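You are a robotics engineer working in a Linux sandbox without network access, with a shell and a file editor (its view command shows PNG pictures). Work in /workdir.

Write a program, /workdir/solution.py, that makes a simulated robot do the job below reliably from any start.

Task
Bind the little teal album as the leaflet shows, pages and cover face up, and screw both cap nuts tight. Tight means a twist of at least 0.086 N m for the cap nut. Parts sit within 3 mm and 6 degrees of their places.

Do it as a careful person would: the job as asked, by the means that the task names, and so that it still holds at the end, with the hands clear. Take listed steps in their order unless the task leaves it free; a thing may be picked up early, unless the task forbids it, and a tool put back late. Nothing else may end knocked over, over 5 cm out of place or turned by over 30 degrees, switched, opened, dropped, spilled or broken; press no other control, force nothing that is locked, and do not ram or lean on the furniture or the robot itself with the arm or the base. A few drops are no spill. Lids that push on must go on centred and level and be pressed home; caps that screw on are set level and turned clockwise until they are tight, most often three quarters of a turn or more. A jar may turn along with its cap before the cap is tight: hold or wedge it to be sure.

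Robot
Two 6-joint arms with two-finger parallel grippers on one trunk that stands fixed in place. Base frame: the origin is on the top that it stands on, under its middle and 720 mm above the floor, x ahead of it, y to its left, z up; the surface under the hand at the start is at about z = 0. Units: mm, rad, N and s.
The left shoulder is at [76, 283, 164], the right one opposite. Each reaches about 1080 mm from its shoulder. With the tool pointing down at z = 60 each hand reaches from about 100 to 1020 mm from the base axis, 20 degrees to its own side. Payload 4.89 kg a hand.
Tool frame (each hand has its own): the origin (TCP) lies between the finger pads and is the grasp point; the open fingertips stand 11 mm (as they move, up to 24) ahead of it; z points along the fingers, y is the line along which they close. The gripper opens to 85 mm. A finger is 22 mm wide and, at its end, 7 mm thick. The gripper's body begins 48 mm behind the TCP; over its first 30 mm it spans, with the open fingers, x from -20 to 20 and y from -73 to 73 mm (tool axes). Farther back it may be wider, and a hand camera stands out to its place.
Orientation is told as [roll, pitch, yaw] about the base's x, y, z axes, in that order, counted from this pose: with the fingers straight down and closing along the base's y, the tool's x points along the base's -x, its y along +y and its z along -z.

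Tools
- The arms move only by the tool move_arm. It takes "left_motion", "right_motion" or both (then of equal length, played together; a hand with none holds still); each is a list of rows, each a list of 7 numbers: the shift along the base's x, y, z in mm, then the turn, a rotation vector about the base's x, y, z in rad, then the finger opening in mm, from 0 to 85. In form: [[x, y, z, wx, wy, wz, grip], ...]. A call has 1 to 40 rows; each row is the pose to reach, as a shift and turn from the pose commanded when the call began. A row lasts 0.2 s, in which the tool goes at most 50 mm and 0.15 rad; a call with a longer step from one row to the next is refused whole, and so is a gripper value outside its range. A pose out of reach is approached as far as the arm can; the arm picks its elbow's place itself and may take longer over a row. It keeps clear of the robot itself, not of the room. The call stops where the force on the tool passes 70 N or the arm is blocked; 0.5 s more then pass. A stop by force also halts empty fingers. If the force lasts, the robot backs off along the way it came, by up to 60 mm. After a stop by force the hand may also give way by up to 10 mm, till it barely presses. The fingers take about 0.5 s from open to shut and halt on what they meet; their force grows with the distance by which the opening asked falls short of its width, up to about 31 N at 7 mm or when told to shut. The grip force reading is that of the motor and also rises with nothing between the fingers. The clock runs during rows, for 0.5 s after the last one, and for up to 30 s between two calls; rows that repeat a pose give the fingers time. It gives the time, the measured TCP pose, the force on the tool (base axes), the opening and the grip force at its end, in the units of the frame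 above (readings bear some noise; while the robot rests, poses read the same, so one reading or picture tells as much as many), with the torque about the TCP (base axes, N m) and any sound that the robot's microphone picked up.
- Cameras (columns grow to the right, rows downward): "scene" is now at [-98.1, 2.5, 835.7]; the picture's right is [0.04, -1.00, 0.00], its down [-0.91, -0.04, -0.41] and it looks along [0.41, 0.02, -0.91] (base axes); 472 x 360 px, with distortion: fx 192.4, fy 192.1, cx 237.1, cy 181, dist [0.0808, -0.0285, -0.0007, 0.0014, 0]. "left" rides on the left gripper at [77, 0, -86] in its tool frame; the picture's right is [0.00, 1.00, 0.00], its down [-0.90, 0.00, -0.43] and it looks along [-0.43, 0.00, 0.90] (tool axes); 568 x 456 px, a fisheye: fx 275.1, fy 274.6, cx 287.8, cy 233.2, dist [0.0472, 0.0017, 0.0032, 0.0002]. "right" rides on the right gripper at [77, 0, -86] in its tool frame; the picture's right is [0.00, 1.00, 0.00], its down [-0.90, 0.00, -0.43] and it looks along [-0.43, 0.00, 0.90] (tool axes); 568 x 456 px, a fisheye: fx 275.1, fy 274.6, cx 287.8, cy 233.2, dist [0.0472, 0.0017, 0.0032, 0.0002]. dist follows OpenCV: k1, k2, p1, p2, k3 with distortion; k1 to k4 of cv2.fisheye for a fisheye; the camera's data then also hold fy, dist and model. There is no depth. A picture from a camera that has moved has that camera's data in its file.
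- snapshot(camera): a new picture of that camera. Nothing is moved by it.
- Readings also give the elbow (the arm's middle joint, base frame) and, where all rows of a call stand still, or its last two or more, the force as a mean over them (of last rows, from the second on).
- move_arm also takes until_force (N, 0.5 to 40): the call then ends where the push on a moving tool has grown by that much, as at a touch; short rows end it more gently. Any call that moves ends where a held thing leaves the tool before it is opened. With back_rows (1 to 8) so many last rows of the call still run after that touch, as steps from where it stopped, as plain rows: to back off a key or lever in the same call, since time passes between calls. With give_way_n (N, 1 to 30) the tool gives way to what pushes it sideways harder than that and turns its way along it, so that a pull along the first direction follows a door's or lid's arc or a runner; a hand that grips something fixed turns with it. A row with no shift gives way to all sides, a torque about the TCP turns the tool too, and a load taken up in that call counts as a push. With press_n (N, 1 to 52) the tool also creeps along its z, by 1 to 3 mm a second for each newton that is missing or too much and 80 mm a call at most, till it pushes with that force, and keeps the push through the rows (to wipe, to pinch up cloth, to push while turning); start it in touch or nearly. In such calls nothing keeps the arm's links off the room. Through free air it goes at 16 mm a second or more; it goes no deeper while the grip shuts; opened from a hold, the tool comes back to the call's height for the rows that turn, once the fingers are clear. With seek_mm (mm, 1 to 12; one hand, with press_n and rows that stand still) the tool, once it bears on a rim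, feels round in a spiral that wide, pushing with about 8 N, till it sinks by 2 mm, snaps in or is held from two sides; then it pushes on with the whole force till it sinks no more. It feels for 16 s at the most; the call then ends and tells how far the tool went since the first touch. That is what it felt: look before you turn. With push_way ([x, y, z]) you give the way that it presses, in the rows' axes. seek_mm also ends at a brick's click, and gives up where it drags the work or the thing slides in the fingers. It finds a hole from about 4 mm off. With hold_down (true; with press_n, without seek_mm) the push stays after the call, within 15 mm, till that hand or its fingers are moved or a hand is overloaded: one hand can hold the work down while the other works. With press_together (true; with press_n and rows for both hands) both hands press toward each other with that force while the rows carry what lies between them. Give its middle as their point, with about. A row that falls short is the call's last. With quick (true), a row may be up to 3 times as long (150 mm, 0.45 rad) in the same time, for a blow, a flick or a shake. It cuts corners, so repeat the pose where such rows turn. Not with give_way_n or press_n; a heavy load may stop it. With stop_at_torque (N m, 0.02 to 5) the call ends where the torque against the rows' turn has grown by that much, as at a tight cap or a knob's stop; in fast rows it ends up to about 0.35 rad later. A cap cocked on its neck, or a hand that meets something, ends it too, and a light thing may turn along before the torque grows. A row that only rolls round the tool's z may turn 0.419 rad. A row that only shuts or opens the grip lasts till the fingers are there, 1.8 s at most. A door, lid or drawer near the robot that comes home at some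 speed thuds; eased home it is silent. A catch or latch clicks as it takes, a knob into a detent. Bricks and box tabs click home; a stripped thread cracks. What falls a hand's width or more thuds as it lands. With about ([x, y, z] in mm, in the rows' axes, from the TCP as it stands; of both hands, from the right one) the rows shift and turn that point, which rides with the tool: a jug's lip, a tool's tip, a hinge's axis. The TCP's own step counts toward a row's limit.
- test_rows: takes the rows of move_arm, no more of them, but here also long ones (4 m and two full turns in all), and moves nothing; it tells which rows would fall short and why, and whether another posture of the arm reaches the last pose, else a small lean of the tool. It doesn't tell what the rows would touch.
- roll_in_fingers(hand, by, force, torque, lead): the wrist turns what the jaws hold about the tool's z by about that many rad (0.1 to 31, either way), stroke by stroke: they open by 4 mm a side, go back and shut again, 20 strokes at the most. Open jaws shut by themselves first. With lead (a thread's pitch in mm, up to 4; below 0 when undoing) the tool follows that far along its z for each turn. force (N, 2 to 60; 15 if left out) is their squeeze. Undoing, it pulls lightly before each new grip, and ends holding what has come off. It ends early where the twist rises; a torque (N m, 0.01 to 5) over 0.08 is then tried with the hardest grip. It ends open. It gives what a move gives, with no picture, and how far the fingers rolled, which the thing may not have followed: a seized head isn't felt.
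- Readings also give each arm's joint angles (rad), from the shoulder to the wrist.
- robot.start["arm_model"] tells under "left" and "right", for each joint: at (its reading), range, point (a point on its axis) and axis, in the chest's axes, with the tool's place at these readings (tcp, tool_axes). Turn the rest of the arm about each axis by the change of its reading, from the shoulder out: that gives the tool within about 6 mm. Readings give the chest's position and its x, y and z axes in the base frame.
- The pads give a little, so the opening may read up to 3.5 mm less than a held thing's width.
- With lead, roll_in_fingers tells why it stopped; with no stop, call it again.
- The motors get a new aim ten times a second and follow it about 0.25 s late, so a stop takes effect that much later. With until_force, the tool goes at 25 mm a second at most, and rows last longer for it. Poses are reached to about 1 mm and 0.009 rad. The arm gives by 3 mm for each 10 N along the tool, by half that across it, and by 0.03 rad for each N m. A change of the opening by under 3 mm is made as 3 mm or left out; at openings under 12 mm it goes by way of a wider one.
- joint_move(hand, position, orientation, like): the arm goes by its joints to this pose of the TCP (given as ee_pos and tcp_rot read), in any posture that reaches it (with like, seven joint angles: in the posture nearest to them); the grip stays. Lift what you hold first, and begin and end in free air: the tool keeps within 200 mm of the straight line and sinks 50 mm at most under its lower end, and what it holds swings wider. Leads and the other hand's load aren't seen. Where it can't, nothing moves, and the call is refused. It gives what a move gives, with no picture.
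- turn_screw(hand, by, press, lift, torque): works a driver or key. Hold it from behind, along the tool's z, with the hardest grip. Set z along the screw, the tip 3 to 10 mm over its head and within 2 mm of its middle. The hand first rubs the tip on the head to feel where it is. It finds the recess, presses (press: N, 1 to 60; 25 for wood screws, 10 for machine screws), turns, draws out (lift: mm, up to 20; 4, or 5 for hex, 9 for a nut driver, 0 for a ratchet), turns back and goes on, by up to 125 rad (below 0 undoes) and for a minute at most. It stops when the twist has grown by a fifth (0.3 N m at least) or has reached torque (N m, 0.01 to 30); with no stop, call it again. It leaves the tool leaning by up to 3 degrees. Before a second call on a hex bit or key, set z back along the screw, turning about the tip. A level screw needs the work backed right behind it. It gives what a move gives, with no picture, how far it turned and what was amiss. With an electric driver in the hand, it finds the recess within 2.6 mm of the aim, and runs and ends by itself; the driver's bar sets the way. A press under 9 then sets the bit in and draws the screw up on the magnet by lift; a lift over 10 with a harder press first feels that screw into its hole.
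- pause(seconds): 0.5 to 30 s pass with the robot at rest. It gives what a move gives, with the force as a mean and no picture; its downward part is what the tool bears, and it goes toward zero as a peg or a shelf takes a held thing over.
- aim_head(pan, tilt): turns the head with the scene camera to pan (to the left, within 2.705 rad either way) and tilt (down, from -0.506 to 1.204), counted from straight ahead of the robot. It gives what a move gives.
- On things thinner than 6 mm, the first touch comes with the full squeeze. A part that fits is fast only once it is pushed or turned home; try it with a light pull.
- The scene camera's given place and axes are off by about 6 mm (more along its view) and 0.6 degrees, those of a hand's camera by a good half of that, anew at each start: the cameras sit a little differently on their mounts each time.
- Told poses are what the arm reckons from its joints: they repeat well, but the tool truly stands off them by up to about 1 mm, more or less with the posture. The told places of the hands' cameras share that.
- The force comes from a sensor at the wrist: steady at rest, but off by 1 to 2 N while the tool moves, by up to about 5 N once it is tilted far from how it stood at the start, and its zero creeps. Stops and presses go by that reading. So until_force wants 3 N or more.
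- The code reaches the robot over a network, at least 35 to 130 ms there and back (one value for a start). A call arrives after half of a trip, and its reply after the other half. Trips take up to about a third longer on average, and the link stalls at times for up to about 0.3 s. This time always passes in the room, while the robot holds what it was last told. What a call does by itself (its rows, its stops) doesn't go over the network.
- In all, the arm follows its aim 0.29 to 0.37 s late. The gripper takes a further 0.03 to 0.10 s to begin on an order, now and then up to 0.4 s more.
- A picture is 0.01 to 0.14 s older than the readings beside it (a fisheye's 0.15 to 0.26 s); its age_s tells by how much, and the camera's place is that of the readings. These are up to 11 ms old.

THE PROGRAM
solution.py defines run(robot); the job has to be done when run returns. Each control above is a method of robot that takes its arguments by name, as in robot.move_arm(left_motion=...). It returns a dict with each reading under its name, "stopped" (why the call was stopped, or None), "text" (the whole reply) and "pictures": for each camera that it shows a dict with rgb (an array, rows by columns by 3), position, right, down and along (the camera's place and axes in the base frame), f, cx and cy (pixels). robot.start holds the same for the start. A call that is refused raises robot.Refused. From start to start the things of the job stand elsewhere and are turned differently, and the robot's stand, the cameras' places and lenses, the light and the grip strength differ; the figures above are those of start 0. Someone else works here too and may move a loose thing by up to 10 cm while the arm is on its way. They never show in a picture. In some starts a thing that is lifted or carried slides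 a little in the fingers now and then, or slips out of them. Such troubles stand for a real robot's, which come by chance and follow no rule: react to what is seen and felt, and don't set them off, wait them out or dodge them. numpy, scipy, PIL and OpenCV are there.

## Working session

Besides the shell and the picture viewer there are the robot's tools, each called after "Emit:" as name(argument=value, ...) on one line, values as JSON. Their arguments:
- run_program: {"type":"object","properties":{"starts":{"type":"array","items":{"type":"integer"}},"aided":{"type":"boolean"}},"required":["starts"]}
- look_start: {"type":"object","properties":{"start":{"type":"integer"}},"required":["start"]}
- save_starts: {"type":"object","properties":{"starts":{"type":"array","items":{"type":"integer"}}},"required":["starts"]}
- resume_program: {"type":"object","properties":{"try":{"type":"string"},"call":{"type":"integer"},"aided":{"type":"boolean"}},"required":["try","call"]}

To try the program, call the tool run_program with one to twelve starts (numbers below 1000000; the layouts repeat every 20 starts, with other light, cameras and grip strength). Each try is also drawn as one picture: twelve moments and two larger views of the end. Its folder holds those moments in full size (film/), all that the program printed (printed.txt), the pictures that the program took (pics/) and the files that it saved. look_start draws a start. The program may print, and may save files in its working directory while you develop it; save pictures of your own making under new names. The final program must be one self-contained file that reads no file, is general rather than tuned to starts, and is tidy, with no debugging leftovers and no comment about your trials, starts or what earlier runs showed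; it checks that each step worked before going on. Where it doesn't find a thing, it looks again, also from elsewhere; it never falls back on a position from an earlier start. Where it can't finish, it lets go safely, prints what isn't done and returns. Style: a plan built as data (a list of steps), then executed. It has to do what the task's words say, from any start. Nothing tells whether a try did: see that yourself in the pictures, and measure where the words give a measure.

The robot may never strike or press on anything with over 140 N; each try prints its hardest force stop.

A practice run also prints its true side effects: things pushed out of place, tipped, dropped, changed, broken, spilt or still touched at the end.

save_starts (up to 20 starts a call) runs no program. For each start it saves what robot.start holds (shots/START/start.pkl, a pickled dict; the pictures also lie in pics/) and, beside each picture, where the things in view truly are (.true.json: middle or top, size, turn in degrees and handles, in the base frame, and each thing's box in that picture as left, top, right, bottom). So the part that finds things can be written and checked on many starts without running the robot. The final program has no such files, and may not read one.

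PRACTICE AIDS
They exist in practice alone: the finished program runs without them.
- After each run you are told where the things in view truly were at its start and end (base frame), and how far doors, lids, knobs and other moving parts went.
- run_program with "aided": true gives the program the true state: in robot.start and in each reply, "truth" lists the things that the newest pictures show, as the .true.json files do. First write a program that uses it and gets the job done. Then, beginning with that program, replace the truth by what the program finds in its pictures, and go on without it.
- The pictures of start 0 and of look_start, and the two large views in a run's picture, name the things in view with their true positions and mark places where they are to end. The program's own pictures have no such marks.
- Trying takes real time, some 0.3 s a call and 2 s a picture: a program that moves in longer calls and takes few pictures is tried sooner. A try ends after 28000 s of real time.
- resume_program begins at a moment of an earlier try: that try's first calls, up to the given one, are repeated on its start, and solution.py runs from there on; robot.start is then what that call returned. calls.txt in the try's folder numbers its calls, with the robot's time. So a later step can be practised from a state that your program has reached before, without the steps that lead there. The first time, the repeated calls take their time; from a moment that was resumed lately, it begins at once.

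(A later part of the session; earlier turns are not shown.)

```bash
cd /workdir; cat runs/014_start6/log.txt; echo ------; cat runs/014_start10/log.txt; ls runs/014_start6 runs/014_start6/pics
```

```text
[0] ===== find the album and its parts
[10] feel stopped in row 8 (right hand): the force on the tool changed by as muc [291.1  -65.45  33.  ] hd 89.93 lean [-0.1  0. ] [0.2, -0.3, 0.5]
[10] jig right [299.62 -65.46   8.9 ] hd -90.04 lean [-0.  0.] 0.93 [2.63 4.08 5.64]
[14] feel stopped in row 9 (left hand): the force on the tool changed by as much [291.79 -64.15  32.8 ] hd 89.64 lean [ 0.2 -0. ] [-1.1, 0.8, 0.1]
[14] jig left [299.71 -64.13   8.7 ] hd -90.05 lean [0. 0.] 0.9 [-0.6  -0.95 -1.11]
[14] board [339.72 -64.84   5.7 ] hd -90.02 lean [0. 0.] leaflet [473.72 -64.89  -0.3 ] hd -90.02 lean [0. 0.]
[14] found yellow page [ 394.64 -235.59   18.96] hd -91.98 lean [ 0.1 -0.2] 1.0
[14] found spacer strip [402.95 357.86  15.79] hd 82.84 lean [-9.9  1. ] 1.0
[14] found spacer strip [ 269.78 -235.6     9.91] hd -17.10 lean [ 0.2 -0.1] 0.98
[14] found pink page [463.09 214.62  11.61] hd -177.52 lean [-0.7  8. ] 0.96
[14] found cream page [374.4   98.62  18.01] hd 101.42 lean [-0.2 -0. ] 0.96
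[14] found front cover [ 289.53 -395.51   19.2 ] hd -88.04 lean [ 0.1 -0.2] 0.99
[14] found cap nut [290.7  116.01  17.22] hd 0.00 lean [-0. -0.] 0.96
[14] found cap nut [ 394.55 -370.72   17.34] hd 0.00 lean [-0. -0.] 0.7
[14] ===== thread the yellow page onto the posts
[15] inspect yellow page [ 394.93 -235.78   18.06] hd -92.06 lean [0.5 0.3] 0.98
[15] grasp [ 395.   -235.91   33.87] hd -92.06 lean [0.5 0.3] open 64.0 grounded False cost 0.06
[16] last look [ 394.74 -235.75   18.19] hd -92.05 lean [ 0.4 -0.6] 0.94
[16] feel None [ 395.1  -236.05   37.7 ] hd -92.17 lean [ 0.4 -0.2] [0.5, -0.2, 0.1]
[16] feel None [ 395.5  -235.95   34.3 ] hd -92.17 lean [ 0.4 -0.2] [0.1, -0.2, -0.1]
[16] gripped opening 55.6 force 17.2 [0.2, -0.2, 0.6] short 0.34
[17] in hand [  0.62  -0.05 -15.36] hd 179.96 lean [-0.1 -0.1] 0.73 was [  0.26   0.   -15.65] hd -179.88 lean [-0.1 -0.1] opening 55.6
[18] in hand [  0.56  -0.05 -15.32] hd -179.99 lean [ 0.1 -0.1] 0.81 was [  0.62  -0.05 -15.36] hd 179.96 lean [-0.1 -0.1] opening 55.6
[18] line up [ 0.07 -0.01 -0.21 -0.29 -0.01 -0.22] nudge [0. 0. 0.]
[18] feel None [299.5  -65.75  30.7 ] hd -89.82 lean [ 0. -0.] [0.3, -0.1, 0.2]
[19] in hand [  0.55  -0.16 -15.38] hd 179.88 lean [ 0.3 -0.1] 0.64 was [  0.56  -0.05 -15.32] hd -179.99 lean [ 0.1 -0.1] opening 55.6
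[19] lowered [299.82 -65.32  14.92] hd -89.90 lean [0.  0.3] holes [-40.2   20.1    5.96  39.8   20.31   5.89]
[20] seated? [300.01 -65.53  10.89] hd -89.87 lean [ 0.5 -0. ] 0.85 rise [ 0.54  0.57 -0.59 -0.57]
[20] ===== thread the spacer strip onto the posts
[22] inspect spacer strip [403.11 357.82  14.48] hd 82.95 lean [-9.7  1.1] 0.94
[22] grasp [403.47 361.04  33.3 ] hd -97.05 lean [-9.7  1.1] open 22.0 grounded False cost 0.04
[23] last look [403.44 357.72  14.66] hd 82.96 lean [-10.4  -0.3] 0.94
[23] feel None [403.99 361.85  36.7 ] hd -96.81 lean [-9.7  1.2] [-0.5, 1.0, -0.6]
[23] feel None [404.29 361.05  33.  ] hd -96.81 lean [-9.7  1.2] [0.2, 0.7, -0.3]
[23] gripped opening 14.0 force 18.8 [0.0, 0.7, -0.9] short 0.08
[24] in hand [  0.04  -0.24 -18.39] hd 0.00 lean [ 1.7 -0.1] 0.67 was [ -0.16   0.   -19.18] hd 0.17 lean [-0.2  0.1] opening 14.0
[25] in hand [  0.37  -0.06 -18.78] hd -0.03 lean [-0.  -0.3] 0.49 was [  0.04  -0.24 -18.39] hd 0.00 lean [ 1.7 -0.1] opening 14.0
[25] line up [-0.26  0.5   0.54 -0.37  0.5   0.41] nudge [0. 0. 0.]
[26] in hand [  0.4    0.03 -19.04] hd 0.07 lean [ 0.1 -0.6] 0.54 was [  0.37  -0.06 -18.78] hd -0.03 lean [-0.  -0.3] opening 14.0
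[26] line up [ 0.1  -0.02  0.11 -0.16 -0.02 -0.08] nudge [-0.19  0.3   0.  ]
[26] feel None [319.69 -64.05  39.2 ] hd 90.10 lean [0.5 0.1] [-0.1, 0.6, -1.1]
[27] in hand [ -1.61   0.11 -15.87] hd 0.10 lean [4.2 1.1] 0.53 was [  0.4    0.03 -19.04] hd 0.07 lean [ 0.1 -0.6] opening 14.0
[27] lowered [319.9  -62.3   23.15] hd -89.83 lean [ 1.5 -4.2] holes [-41.83  20.03  15.52  38.14  20.34  13.37]
[28] seated? [320.36 -62.11  18.77] hd -89.80 lean [ 2.2 -0.1] 0.7 rise [7.36 7.38 2.76 2.78]
[28] feel stopped in row 14 (left hand): the force on the tool changed by as muc [319.69 -64.15  37.3 ] hd 90.10 lean [-0.1  0.1] [0.2, 1.1, -0.3]
[29] seated? [320.51 -62.44  18.78] hd -89.80 lean [ 2.4 -0.2] 0.73 rise [7.61 7.66 2.5  2.56]
[29] feel stopped in row 14 (left hand): the force on the tool changed by as muc [319.29 -64.15  37.3 ] hd 89.82 lean [ 0.1 -0.2] [0.1, 0.7, 0.2]
[30] seated? [320.39 -62.28  18.72] hd -89.55 lean [ 2.4 -0.4] 0.65 rise [7.52 7.62 2.41 2.5 ]
[30] feel stopped in row 14 (left hand): the force on the tool changed by as muc [319.89 -64.05  37.4 ] hd 89.82 lean [0.  0.1] [0.5, 1.0, 0.0]
[30] MISHAP the spacer strip does not lie down on the stack
[31] seated? [320.69 -65.84  14.  ] hd -89.82 lean [0.2 2.3] 0.91 rise [ 0.64  0.08  0.11 -0.45]
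[31] ===== thread the pink page onto the posts
[32] inspect pink page [463.58 214.71  10.06] hd -177.55 lean [-0.7  7.1] 0.99
[32] grasp [457.61 214.56  26.86] hd -177.55 lean [-0.7  7.1] open 64.0 grounded False cost 0.1
[33] last look [463.34 214.77  10.28] hd -177.59 lean [-2.1  7.4] 0.7
[33] feel None [458.09 214.75  31.2 ] hd -177.42 lean [-0.8  7.4] [-0.2, 1.0, -0.1]
[33] feel None [458.09 214.95  26.9 ] hd -177.42 lean [-0.8  7.4] [-0.2, 0.8, -1.0]
[33] gripped opening 55.6 force 16.5 [-0.3, 1.0, -0.8] short -0.09
[34] in hand [  6.9   -0.47 -13.39] hd 179.09 lean [-1.6 -2.5] 0.53 was [  7.49   0.   -15.92] hd 179.87 lean [-0.1 -0.2] opening 55.6
[35] in hand [  7.29  -0.22 -15.63] hd 179.77 lean [ 0.9 -0.4] 0.75 was [  6.9   -0.47 -13.39] hd 179.09 lean [-1.6 -2.5] opening 55.6
[35] line up [ 0.62 -0.25  4.82 -0.03 -0.32  1.72] nudge [0. 0. 0.]
[36] in hand [  7.33  -0.18 -15.66] hd 179.89 lean [ 1.1 -0.3] 0.8 was [  7.29  -0.22 -15.63] hd 179.77 lean [ 0.9 -0.4] opening 55.6
[36] line up [-0.3   0.59  0.41 -0.29  0.59  0.3 ] nudge [0. 0. 0.]
[37] in hand [  7.35  -0.15 -15.65] hd 179.86 lean [ 0.8 -0.4] 0.8 was [  7.33  -0.18 -15.66] hd 179.89 lean [ 1.1 -0.3] opening 55.6
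[37] line up [-0.36 -0.34  0.05 -0.33 -0.34 -0.02] nudge [-0.18  0.36  0.  ]
[38] in hand [  7.33  -0.17 -15.65] hd 179.90 lean [ 1.1 -0.3] 0.8 was [  7.35  -0.15 -15.65] hd 179.86 lean [ 0.8 -0.4] opening 55.6
[38] line up [-0.08  0.46  0.45 -0.08  0.46  0.37] nudge [-0.39  0.15  0.  ]
[39] in hand [  7.34  -0.16 -15.66] hd 179.85 lean [ 0.8 -0.4] 0.8 was [  7.33  -0.17 -15.65] hd 179.90 lean [ 1.1 -0.3] opening 55.6
[39] line up [ 0.71 -0.32  0.46  0.77 -0.32  0.4 ] nudge [-0.43  0.43  0.  ]
[39] feel None [298.59 -70.75  36.  ] hd -89.87 lean [-0.3 -0.8] [0.1, 0.7, -0.4]
[40] in hand [  7.3   -0.18 -15.68] hd 179.86 lean [ 1.  -0.4] 0.75 was [  7.34  -0.16 -15.66] hd 179.85 lean [ 0.8 -0.4] opening 55.6
[40] lowered [299.11 -63.75  20.5 ] hd -90.10 lean [-0.1  0.1] holes [-40.36  19.43  11.73  39.64  19.36  11.81]
[41] seated? [299.28 -63.89  15.43] hd -90.23 lean [ 0.9 -0.4] 0.92 rise [ 0.48  0.87 -1.42 -1.04]
[41] ===== thread the spacer strip onto the posts
[43] inspect spacer strip [ 269.78 -235.58    9.4 ] hd -17.00 lean [-2.3  0.8] 0.99
[43] grasp [ 270.06 -234.73   30.41] hd 163.00 lean [-2.3  0.8] open 22.0 grounded True cost 0.32
[44] last look [ 269.35 -235.42   10.01] hd -17.10 lean [-1.2  0.8] 0.76
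[44] feel None [ 270.4  -234.35   34.7 ] hd 163.10 lean [-2.3  1. ] [-0.3, -0.3, 0.9]
[44] feel stopped in row 8 (right hand): the force on the tool changed by as muc [ 270.5  -235.05   30.7 ] hd 163.10 lean [-2.3  0.9] [0.3, -0.6, 0.9]
[44] gripped opening 14.0 force 17.2 [0.3, -0.8, 0.5] short 0.33
[45] in hand [ -0.67  -0.05 -17.67] hd 0.04 lean [ 0.7 -4. ] 0.61 was [  0.33   0.   -21.34] hd 0.38 lean [ 0.2 -0.1] opening 14.0
[46] in hand [ -0.39  -0.31 -20.86] hd -0.15 lean [ 1.5 -0.4] 0.66 was [ -0.67  -0.05 -17.67] hd 0.04 lean [ 0.7 -4. ] opening 14.0
[46] line up [ 0.09  0.2   1.32 -0.4   0.35  6.08] nudge [0. 0. 0.]
[46] MISHAP the right hand was stopped: stopped in row 5 (right hand): the held thing left the tool; the commanded pose is now the measured one
[47] found spacer strip [341.67 -65.79  11.77] hd -90.15 lean [-0.6 14.3] 1.0
[49] inspect spacer strip [341.41 -65.04  11.22] hd -90.06 lean [-0.2 13.6] 1.0
[49] MISHAP there is no room to grasp the spacer strip
[51] inspect spacer strip [341.64 -64.98  10.7 ] hd -90.06 lean [-0.3 15.7] 0.99
[51] MISHAP there is no room to grasp the spacer strip
[53] inspect spacer strip [341.56 -65.07  10.93] hd -90.07 lean [-0.  15.3] 1.0
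[53] MISHAP there is no room to grasp the spacer strip
------
[0] ===== find the album and its parts
[10] feel stopped in row 9 (right hand): the force on the tool changed by as muc [292.41 -65.39  33.5 ] hd 90.22 lean [-0.   0.1] [0.2, 0.1, 1.3]
[10] jig right [300.14 -65.02   9.4 ] hd -90.04 lean [ 0. -0.] 0.9 [ 0.91 -0.53  1.26]
[14] feel stopped in row 9 (left hand): the force on the tool changed by as much [291.53 -65.2   33.1 ] hd 90.27 lean [ 0. -0.] [0.1, 0.1, 0.4]
[14] jig left [299.4  -65.06   9.  ] hd -90.12 lean [0. 0.] 0.92 [ 2.75 -1.23 -8.84]
[14] board [339.87 -65.04   6.  ] hd -89.97 lean [0. 0.] leaflet [473.87 -64.97   0.  ] hd -89.97 lean [0. 0.]
[14] found yellow page [ 340.05 -254.78    8.79] hd 53.32 lean [0.5 0.3] 0.94
[14] found spacer strip [ 399.7  -451.67   18.69] hd -166.23 lean [0.1 8.9] 0.95
[14] found spacer strip [210.21  41.18   9.31] hd -175.63 lean [ 2.1 -4.2] 0.87
[14] found pink page [460.2  311.8    9.14] hd 23.31 lean [0.6 4.7] 0.92
[14] found cream page [394.12 104.85  19.6 ] hd -91.15 lean [ 0.1 -1.3] 0.97
[14] found front cover [ 290.23 -394.94   19.15] hd -87.94 lean [ 0.2 -0.5] 0.99
[14] found cap nut [ 213.58 -164.6    15.35] hd -0.00 lean [0. 0.] 0.67
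[14] found cap nut [ 397.46 -501.07   20.46] hd 0.00 lean [-0.  0.] 0.54
[14] ===== thread the yellow page onto the posts
[15] inspect yellow page [ 340.29 -255.05    8.25] hd 53.28 lean [1.2 0.4] 0.98
[15] grasp [ 349.96 -242.61   26.56] hd -126.72 lean [1.2 0.4] open 64.0 grounded True cost 0.52
[16] last look [ 340.23 -255.      8.3 ] hd 53.27 lean [1.1 0.2] 0.98
[16] feel None [ 350.51 -242.79   31.3 ] hd -126.49 lean [1.1 0.9] [-0.4, -0.8, -0.1]
[16] feel stopped in row 11 (right hand): the force on the tool changed by as mu [ 349.91 -242.89   25.  ] hd -126.49 lean [1.1 0.8] [-0.4, -0.2, 1.0]
[16] gripped opening 52.2 force 1.8 [1.1, -0.5, 8.3] short -1.59
[16] MISHAP the fingers did not take hold of the yellow page
[17] inspect yellow page [ 341.02 -255.24    8.16] hd 53.24 lean [0.8 0.2] 0.98
[17] grasp [ 350.68 -242.68   26.31] hd -126.76 lean [0.8 0.2] open 64.0 grounded True cost 0.67
[18] last look [ 340.84 -255.21    8.36] hd 53.26 lean [ 0.9 -0.1] 0.98
[18] feel None [ 351.01 -243.09   30.6 ] hd -126.77 lean [1.1 0.3] [-0.3, -0.3, 0.9]
[18] feel stopped in row 11 (right hand): the force on the tool changed by as mu [ 350.81 -242.29   24.9 ] hd -126.77 lean [1.  0.4] [-0.3, 0.2, 0.9]
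[18] gripped opening 51.1 force 7.3 [1.9, -1.9, 6.8] short -1.54
[18] MISHAP the fingers did not take hold of the yellow page
[19] inspect yellow page [ 340.07 -254.58    8.42] hd 53.72 lean [1.  0.1] 0.99
[19] grasp [ 354.89 -234.73   26.33] hd 53.72 lean [1.  0.1] open 64.0 grounded True cost 0.69
[20] last look [ 339.64 -255.09    8.12] hd 53.76 lean [-0.3  0.5] 0.98
[20] feel None [ 355.11 -235.49   30.8 ] hd 53.61 lean [0.9 0.5] [0.7, -0.5, 1.0]
[20] feel stopped in row 10 (right hand): the force on the tool changed by as mu [ 355.01 -234.29   24.6 ] hd 53.61 lean [0.9 0.5] [-0.6, 0.0, 0.8]
[20] gripped opening 52.5 force 1.8 [1.1, -0.8, 7.4] short -1.82
[20] MISHAP the yellow page slipped out of the fingers
[21] shifted cap nut [ 213.58 -164.6    15.35] hd -0.00 lean [0. 0.] to [ 213.39 -165.16   11.86] hd -0.00 lean [0. 0.] 0.64
[21] found yellow page [ 340.7  -254.62    8.57] hd 53.72 lean [-0.3 -0.1] 0.99
[22] inspect yellow page [ 340.72 -255.19    8.22] hd 53.63 lean [1.4 0.6] 0.98
[22] grasp [ 355.74 -235.5    26.75] hd -126.37 lean [1.4 0.6] open 64.0 grounded True cost 0.63
[23] last look [ 342.34 -255.16   11.74] hd 54.55 lean [-2.7 11.4] 0.03
[23] gone yellow page [ 340.72 -255.19    8.22] hd 53.63 lean [1.4 0.6] 0.09
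[23] found yellow page [ 303.52 -237.88    9.1 ] hd 52.51 lean [-0.2 -0.5] 0.94
[23] MISHAP the yellow page has moved
runs/014_start6:
calls.txt
film
film.png
log.txt
meta.pkl
pics
printed.txt
solution.py

runs/014_start6/pics:
000_left.json
000_left.png
000_right.json
000_right.png
000_scene.json
000_scene.png
005_left.json
005_left.png
008_left.json
008_left.png
010_left.json
010_left.png
014_right.json
014_right.png
016_right.json
016_right.png
019_right.json
019_right.png
022_right.json
022_right.png
024_right.json
024_right.png
028_right.json
028_right.png
030_right.json
030_right.png
039_left.json
039_left.png
041_left.json
041_left.png
045_left.json
045_left.png
047_left.json
047_left.png
055_right.json
055_right.png
059_right.json
059_right.png
065_right.json
065_right.png
069_right.json
069_right.png
072_right.json
072_right.png
076_right.json
076_right.png
080_left.json
080_left.png
083_left.json
083_left.png
086_left.json
086_left.png
092_left.json
092_left.png
097_left.json
097_left.png
099_left.json
099_left.png
102_left.json
102_left.png
106_left.json
106_left.png
111_left.json
111_left.png
116_left.json
116_left.png
124_right.json
124_right.png
128_left.json
128_left.png
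131_left.json
131_left.png
137_left.json
137_left.png
140_left.json
140_left.png
142_left.json
142_left.png
144_left.json
144_left.png
146_left.json
146_left.png
149_left.json
149_left.png
151_left.json
151_left.png
155_left.json
155_left.png
159_right.json
159_right.png
161_right.json
161_right.png
164_right.json
164_right.png
170_right.json
170_right.png
173_right.json
173_right.png
177_right.json
177_right.png
179_right.json
179_right.png
181_right.json
181_right.png
184_right.json
184_right.png
186_right.json
186_right.png
188_right.json
188_right.png
191_right.json
191_right.png
```

```bash
cd /workdir; cat src/10_geometry.py src/40_hand.py
```

```text
"""Bind the teal album: stack its leaves on the two posts and screw the cap nuts tight.

Everything is located with the hand cameras, by fitting the parts' known outlines to the
pictures. Lengths are in mm and angles in rad; a pose is a 4 x 4 matrix in the base frame.
"""
import itertools
from collections import Counter
from dataclasses import dataclass
from functools import cache, cached_property

import cv2
import numpy as np
from scipy.spatial.transform import Rotation


class Mishap(Exception):
    """Something went amiss that another try may put right."""


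# ---------------------------------------------------------------- geometry

UP = np.array([0.0, 0.0, 1.0])
FINGERS_DOWN = np.diag([-1.0, 1.0, -1.0])
inverse = np.linalg.inv


def frame(origin=(0, 0, 0), axes=np.eye(3)):
    pose = np.eye(4)
    pose[:3, :3], pose[:3, 3] = axes, origin
    return pose


def placed(pose, points):
    """Points given in a pose's own axes, in the outer frame."""
    return np.asarray(points, float) @ pose[:3, :3].T + pose[:3, 3]


def turn(vector):
    return Rotation.from_rotvec(vector).as_matrix()


def turn_between(first, second):
    return Rotation.from_matrix(second[:3, :3] @ first[:3, :3].T).as_rotvec()


def shifted(pose, shift):
    return frame(pose[:3, 3] + shift, pose[:3, :3])


def at_height(pose, z):
    return frame((pose[0, 3], pose[1, 3], z), pose[:3, :3])


def level(origin, heading):
    return frame(origin, turn(UP * heading))


def unit(vectors):
    return vectors / (np.linalg.norm(vectors, axis=-1, keepdims=True) + 1e-12)


def wrapped(angle):
    return (angle + np.pi) % (2 * np.pi) - np.pi


def lean_to(direction):
    """The smallest turn that takes the vertical to this direction."""
    return unit(np.cross(UP, direction)) * np.arccos(np.clip(direction[2], -1, 1))


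def tilt_of(pose):
    return float(np.arccos(min(1.0, abs(pose[2, 2]))))


def heading_of(pose):
    return float(np.arctan2(pose[1, 0], pose[0, 0]))


def tool_pose(origin, yaw, lean=(0, 0, 0)):
    """Fingers down, then leaned, then turned about the vertical."""
    return frame(origin, turn(UP * yaw) @ turn(lean) @ FINGERS_DOWN)


def yaw_and_lean(tool):
    lean = lean_to(-tool[:3, 2])
    yaw = heading_of(turn(-lean) @ tool[:3, :3] @ FINGERS_DOWN)
    return yaw, turn(-UP * yaw) @ lean


def advanced(tool, distance):
    return tool @ frame((0, 0, distance))


def grid(*axes):
    return np.array(list(itertools.product(*axes)), float)


@dataclass
class Box:
    pose: np.ndarray
    half: np.ndarray

    @staticmethod
    def spanning(pose, x, y, z):
        limits = np.array([x, y, z], float)
        return Box(pose @ frame(limits.mean(1)), np.ptp(limits, axis=1) / 2)

    def distance(self, points):
        """Distance of the points from the box, negative inside it."""
        beyond = np.abs(placed(inverse(self.pose), points)) - self.half
        return np.linalg.norm(np.maximum(beyond, 0), axis=-1) + np.minimum(beyond.max(-1), 0)

    def widened(self, margin):
        return Box(self.pose, self.half + (margin, margin, 0))

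    def corners(self):
        return placed(self.pose, grid((-1, 1), (-1, 1), (-1, 1)) * self.half)

    def entry(self, starts, rays):
        """After how many ray lengths each ray enters the box; infinite where it misses."""
        starts, rays = placed(inverse(self.pose), starts), rays @ self.pose[:3, :3] + 1e-9
        first, second = (-self.half - starts) / rays, (self.half - starts) / rays
        enter, leave = np.minimum(first, second).max(-1), np.maximum(first, second).min(-1)
        return np.where((enter < leave) & (enter > 0), enter, np.inf)


# ---------------------------------------------------------------- the kit

@dataclass(frozen=True)
class Kind:
    """A part's shape. Its frame lies in the middle of its top face: x along it, y toward
    the spine, z up. Its tint is its colour as seen beside the grey of the board; `pallor`
    tells how far its edges show by brightness rather than by colour."""
    name: str
    length: float
    width: float
    thickness: float
    tint: tuple
    pallor: float
    hole_y: float = None
    relief: float = 0.0


BACK = Kind("back cover", 134, 57, 3, (-0.59, 0.02, -0.03), 0.1)
FRONT = Kind("front cover", 134, 57, 3, (-0.59, 0.02, -0.03), 0.15, hole_y=20)
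YELLOW = Kind("yellow page", 130, 56, 2, (0.22, -0.90, 0.41), 0.4, hole_y=20, relief=3)
PINK = Kind("pink page", 130, 56, 2, (0.33, 0.05, 0.50), 0.6, hole_y=20, relief=3)
CREAM = Kind("cream page", 130, 56, 2, (0.11, -0.16, 0.72), 1.0, hole_y=20)
SPACER = Kind("spacer strip", 130, 14, 3, (0.25, -0.32, 0.27), 0.7, hole_y=0)
NUT = Kind("cap nut", 18, 18, 12, (0.32, -1.15, -0.15), 1.0)
BOARD = Kind("board", 880, 240, 6, (0.0, 0.0, 0.0), 0.3)

HOLE_X, HOLE_RADIUS = 40.0, 3.1
POST_Y, POST_HEIGHT = 20.0, 24.0
NUT_DOME = 2.0
LEAFLET_LENGTH, LEAFLET_DEPTH, LEAFLET_HEIGHT, LEAFLET_LEAN = 420.0, 193.0, 300.0, 0.44

# The board's make: where the back cover sits in its frame, and its rests (x, y, length).
JIG_Y = -40.0
RESTS = [(side * x, 55, 50) for side in (-1, 1) for x in (120, 220)] + [
    (-290, 45, 50), (-390, 45, 50), (280, -50, 50), (380, -50, 50),
    (290, 50, 12), (390, 50, 12), (-120, -50, 12), (-220, -50, 12)]
REST_WIDTH, REST_HEIGHT = 8.0, 10.0


@dataclass(eq=False)
class Part:
    kind: Kind
    pose: np.ndarray
    score: float = 0.0
    failures: int = 0

    @property
    def middle(self):
        return self.pose[:3, 3]

    def box(self):
        kind = self.kind
        return Box.spanning(self.pose, (-kind.length / 2, kind.length / 2),
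                            (-kind.width / 2, kind.width / 2), (-kind.thickness, kind.relief))

    def holes(self):
        return placed(self.pose, grid((-HOLE_X, HOLE_X), [self.kind.hole_y], [0]))


# ---------------------------------------------------------------- the gripper

FINGER_WIDTH, FINGER_THICKNESS = 22.0, 7.0


def tip_reach(opening):
    """How far the fingertips stand ahead of the TCP: they swing on an arc."""
    return np.sqrt(53.5 ** 2 - ((opening - 14) / 2) ** 2) - 29.4


@cache
def finger_points(opening):
    """Points on the fingers' tips and outer sides, in the tool frame."""
    gap, tip = opening / 2, tip_reach(opening)
    across = np.linspace(-0.5, 0.5, 5) * FINGER_WIDTH
    profile = ((0, 0), (FINGER_THICKNESS / 2, 0), (FINGER_THICKNESS, 0), (11, 14), (15, 24), (21, 34))
    return np.array([(x, side * (gap + out), tip - back)
                     for side in (-1, 1) for out, back in profile for x in across])


BODY_POINTS = np.vstack([
    grid((-20, 20), (-73, -40, 40, 73), (-45, -75)),
    grid((60, 100), (-22, 22), (-72, -115)),
    grid((-42, 0, 42), (-42, 0, 42), (-100, -160, -220, -280)),
])


# ---------------------------------------------------------------- the hands

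WRIST_BEHIND, WRIST_OFFSET, WRIST_NEAREST = 242.0, 134.0, 232.0
WRIST_SWEEP = 2.85


class Hand:
    """One arm with its gripper and camera."""

    def __init__(self, robot, name):
        self.robot, self.name = robot, name
        self.side = 1 if name == "left" else -1
        self.base = np.array(robot.start["arm_model"][name]["point"][0][:2])
        self.reply = robot.start
        self.bias = np.zeros(3)
        self.aim = self.pose
        self.grip = 85.0
        self.eye = Eye(inverse(self.pose) @ told_camera(robot.start["pictures"][name]))
        self.sightings = []
        self.jig = None     # the back cover's pose, as this hand measures it
        self.load = None    # the part in the fingers, with its pose in the tool frame

    def reading(self, what):
        return self.reply[f"{self.name}_{what}"]

    @property
    def pose(self):
        axes = Rotation.from_euler("xyz", self.reading("tcp_rot")).as_matrix() @ FINGERS_DOWN
        return frame(self.reading("ee_pos") + self.bias, axes)

    @property
    def opening(self):
        return self.reading("opening")

    def wrist_place(self, tool):
        return tool[:2, 3] - WRIST_BEHIND * tool[:2, 2] - self.base

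    def wrist_angle(self, tool):
        """How far the last joint stands from the middle of its range, and the arm's pan."""
        x, y = self.wrist_place(tool)
        pan = np.arctan2(y, x) + self.side * np.arcsin(min(1.0, WRIST_OFFSET / np.hypot(x, y)))
        return wrapped(yaw_and_lean(tool)[0] - pan), pan

    def reaches(self, tool, spare=0.0):
        return np.hypot(*self.wrist_place(tool)) > WRIST_NEAREST + spare \
            and abs(self.wrist_angle(tool)[0]) < WRIST_SWEEP - 0.03 * spare

    def hull(self, tool, opening=None):
        """Points round the gripper, the camera and the load, with the tool at this pose."""
        points = [finger_points(self.grip if opening is None else opening), BODY_POINTS]
        return placed(tool, np.vstack(points + ([self.load.box().corners()] if self.load else [])))

    def way(self, start, goal, step, turn_step=0.13):
        """Poses along the straight line, turning the way that the wrist's range allows."""
        yaws = [sum(self.wrist_angle(pose)) for pose in (start, goal)]
        leans = [yaw_and_lean(pose)[1] for pose in (start, goal)]
        angle = np.hypot(yaws[1] - yaws[0], np.linalg.norm(leans[1] - leans[0]))
        shift = goal[:3, 3] - start[:3, 3]
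        count = int(np.ceil(max(np.linalg.norm(shift) / step, angle / turn_step, 0.5)))
        return [tool_pose(start[:3, 3] + t * shift, yaws[0] + t * (yaws[1] - yaws[0]),
                          leans[0] + t * (leans[1] - leans[0])) for t in np.arange(1, count + 1) / count]

    def path(self, goals, step):
        poses = [self.aim]
        for goal in goals:
            poses += self.way(poses[-1], goal, step)
        return poses[1:]

    def rows(self, poses):
        return [[*map(float, pose[:3, 3] - self.aim[:3, 3]), *map(float, turn_between(self.aim, pose)),
                 float(self.grip)] for pose in poses]

    def play(self, poses, **options):
        """Run through the poses. Gives the reason for a stop, or None."""
        while poses:
            count = 1
            while count < min(len(poses), 40) and np.linalg.norm(turn_between(self.aim, poses[count])) < 2.7:
                count += 1
            self.reply = self.robot.move_arm(**{f"{self.name}_motion": self.rows(poses[:count])}, **options)
            self.aim, poses = poses[count - 1], poses[count:]
            miss = self.pose[:3, 3] - self.aim[:3, 3]
            if self.reply["stopped"] or np.linalg.norm(miss) > 6:
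                self.aim = self.pose
                return self.reply["stopped"] or "fell short"
            if not options and np.linalg.norm(miss) < 1.5:
                self.aim = frame(self.aim[:3, 3] + 0.3 * miss,
                                 turn(0.3 * turn_between(self.aim, self.pose)) @ self.aim[:3, :3])
        return None

    def move(self, *goals, grip=None, step=40.0):
        """Move through free air and come to rest."""
        self.grip = self.grip if grip is None else grip
        poses = self.path(goals, step)
        stopped = self.play(poses + poses[-1:] * 2)
        if stopped:
            raise Mishap(f"the {self.name} hand was stopped: {stopped}")

    def feel(self, goal, force=3.0, step=1.0):
        """Move slowly toward the goal; True if something was touched on the way."""
        stopped = self.play(self.path([goal], step), until_force=force)
        note("feel", stopped and stopped[:70], desc(self.pose), self.reading("force"))  #DEV
        return stopped is not None

    def set_grip(self, opening, back_off=0.0):
        self.grip = opening
        self.play([advanced(self.aim, -back_off)] * 4)

    @property
    def holding(self):
        return self.load is not None and self.opening > self.grip + 1.2

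    def look(self):
        picture = self.robot.snapshot(camera=self.name)["pictures"][self.name]
        self.sightings.append((shifted(self.pose, -self.bias), told_camera(picture)))
        return View(picture, self.eye, self.opening)

    def reconcile(self):
        """Tie the pose readings to the cameras' told places, which are the steadier of the two."""
        system = np.vstack([np.hstack([tool[:3, :3], np.eye(3)]) for tool, _ in self.sightings])
        gaps = np.concatenate([camera[:3, 3] - tool[:3, 3] for tool, camera in self.sightings])
        found = np.linalg.solve(system.T @ system + np.diag([0, 0, 0, 0.1, 0.1, 1.0]), system.T @ gaps)
        axes = Rotation.from_matrix([tool[:3, :3].T @ camera[:3, :3] for tool, camera in self.sightings])
        self.eye.mount = frame(found[:3], axes.mean().as_matrix())
        self.aim, self.bias = shifted(self.aim, found[3:] - self.bias), found[3:]
```

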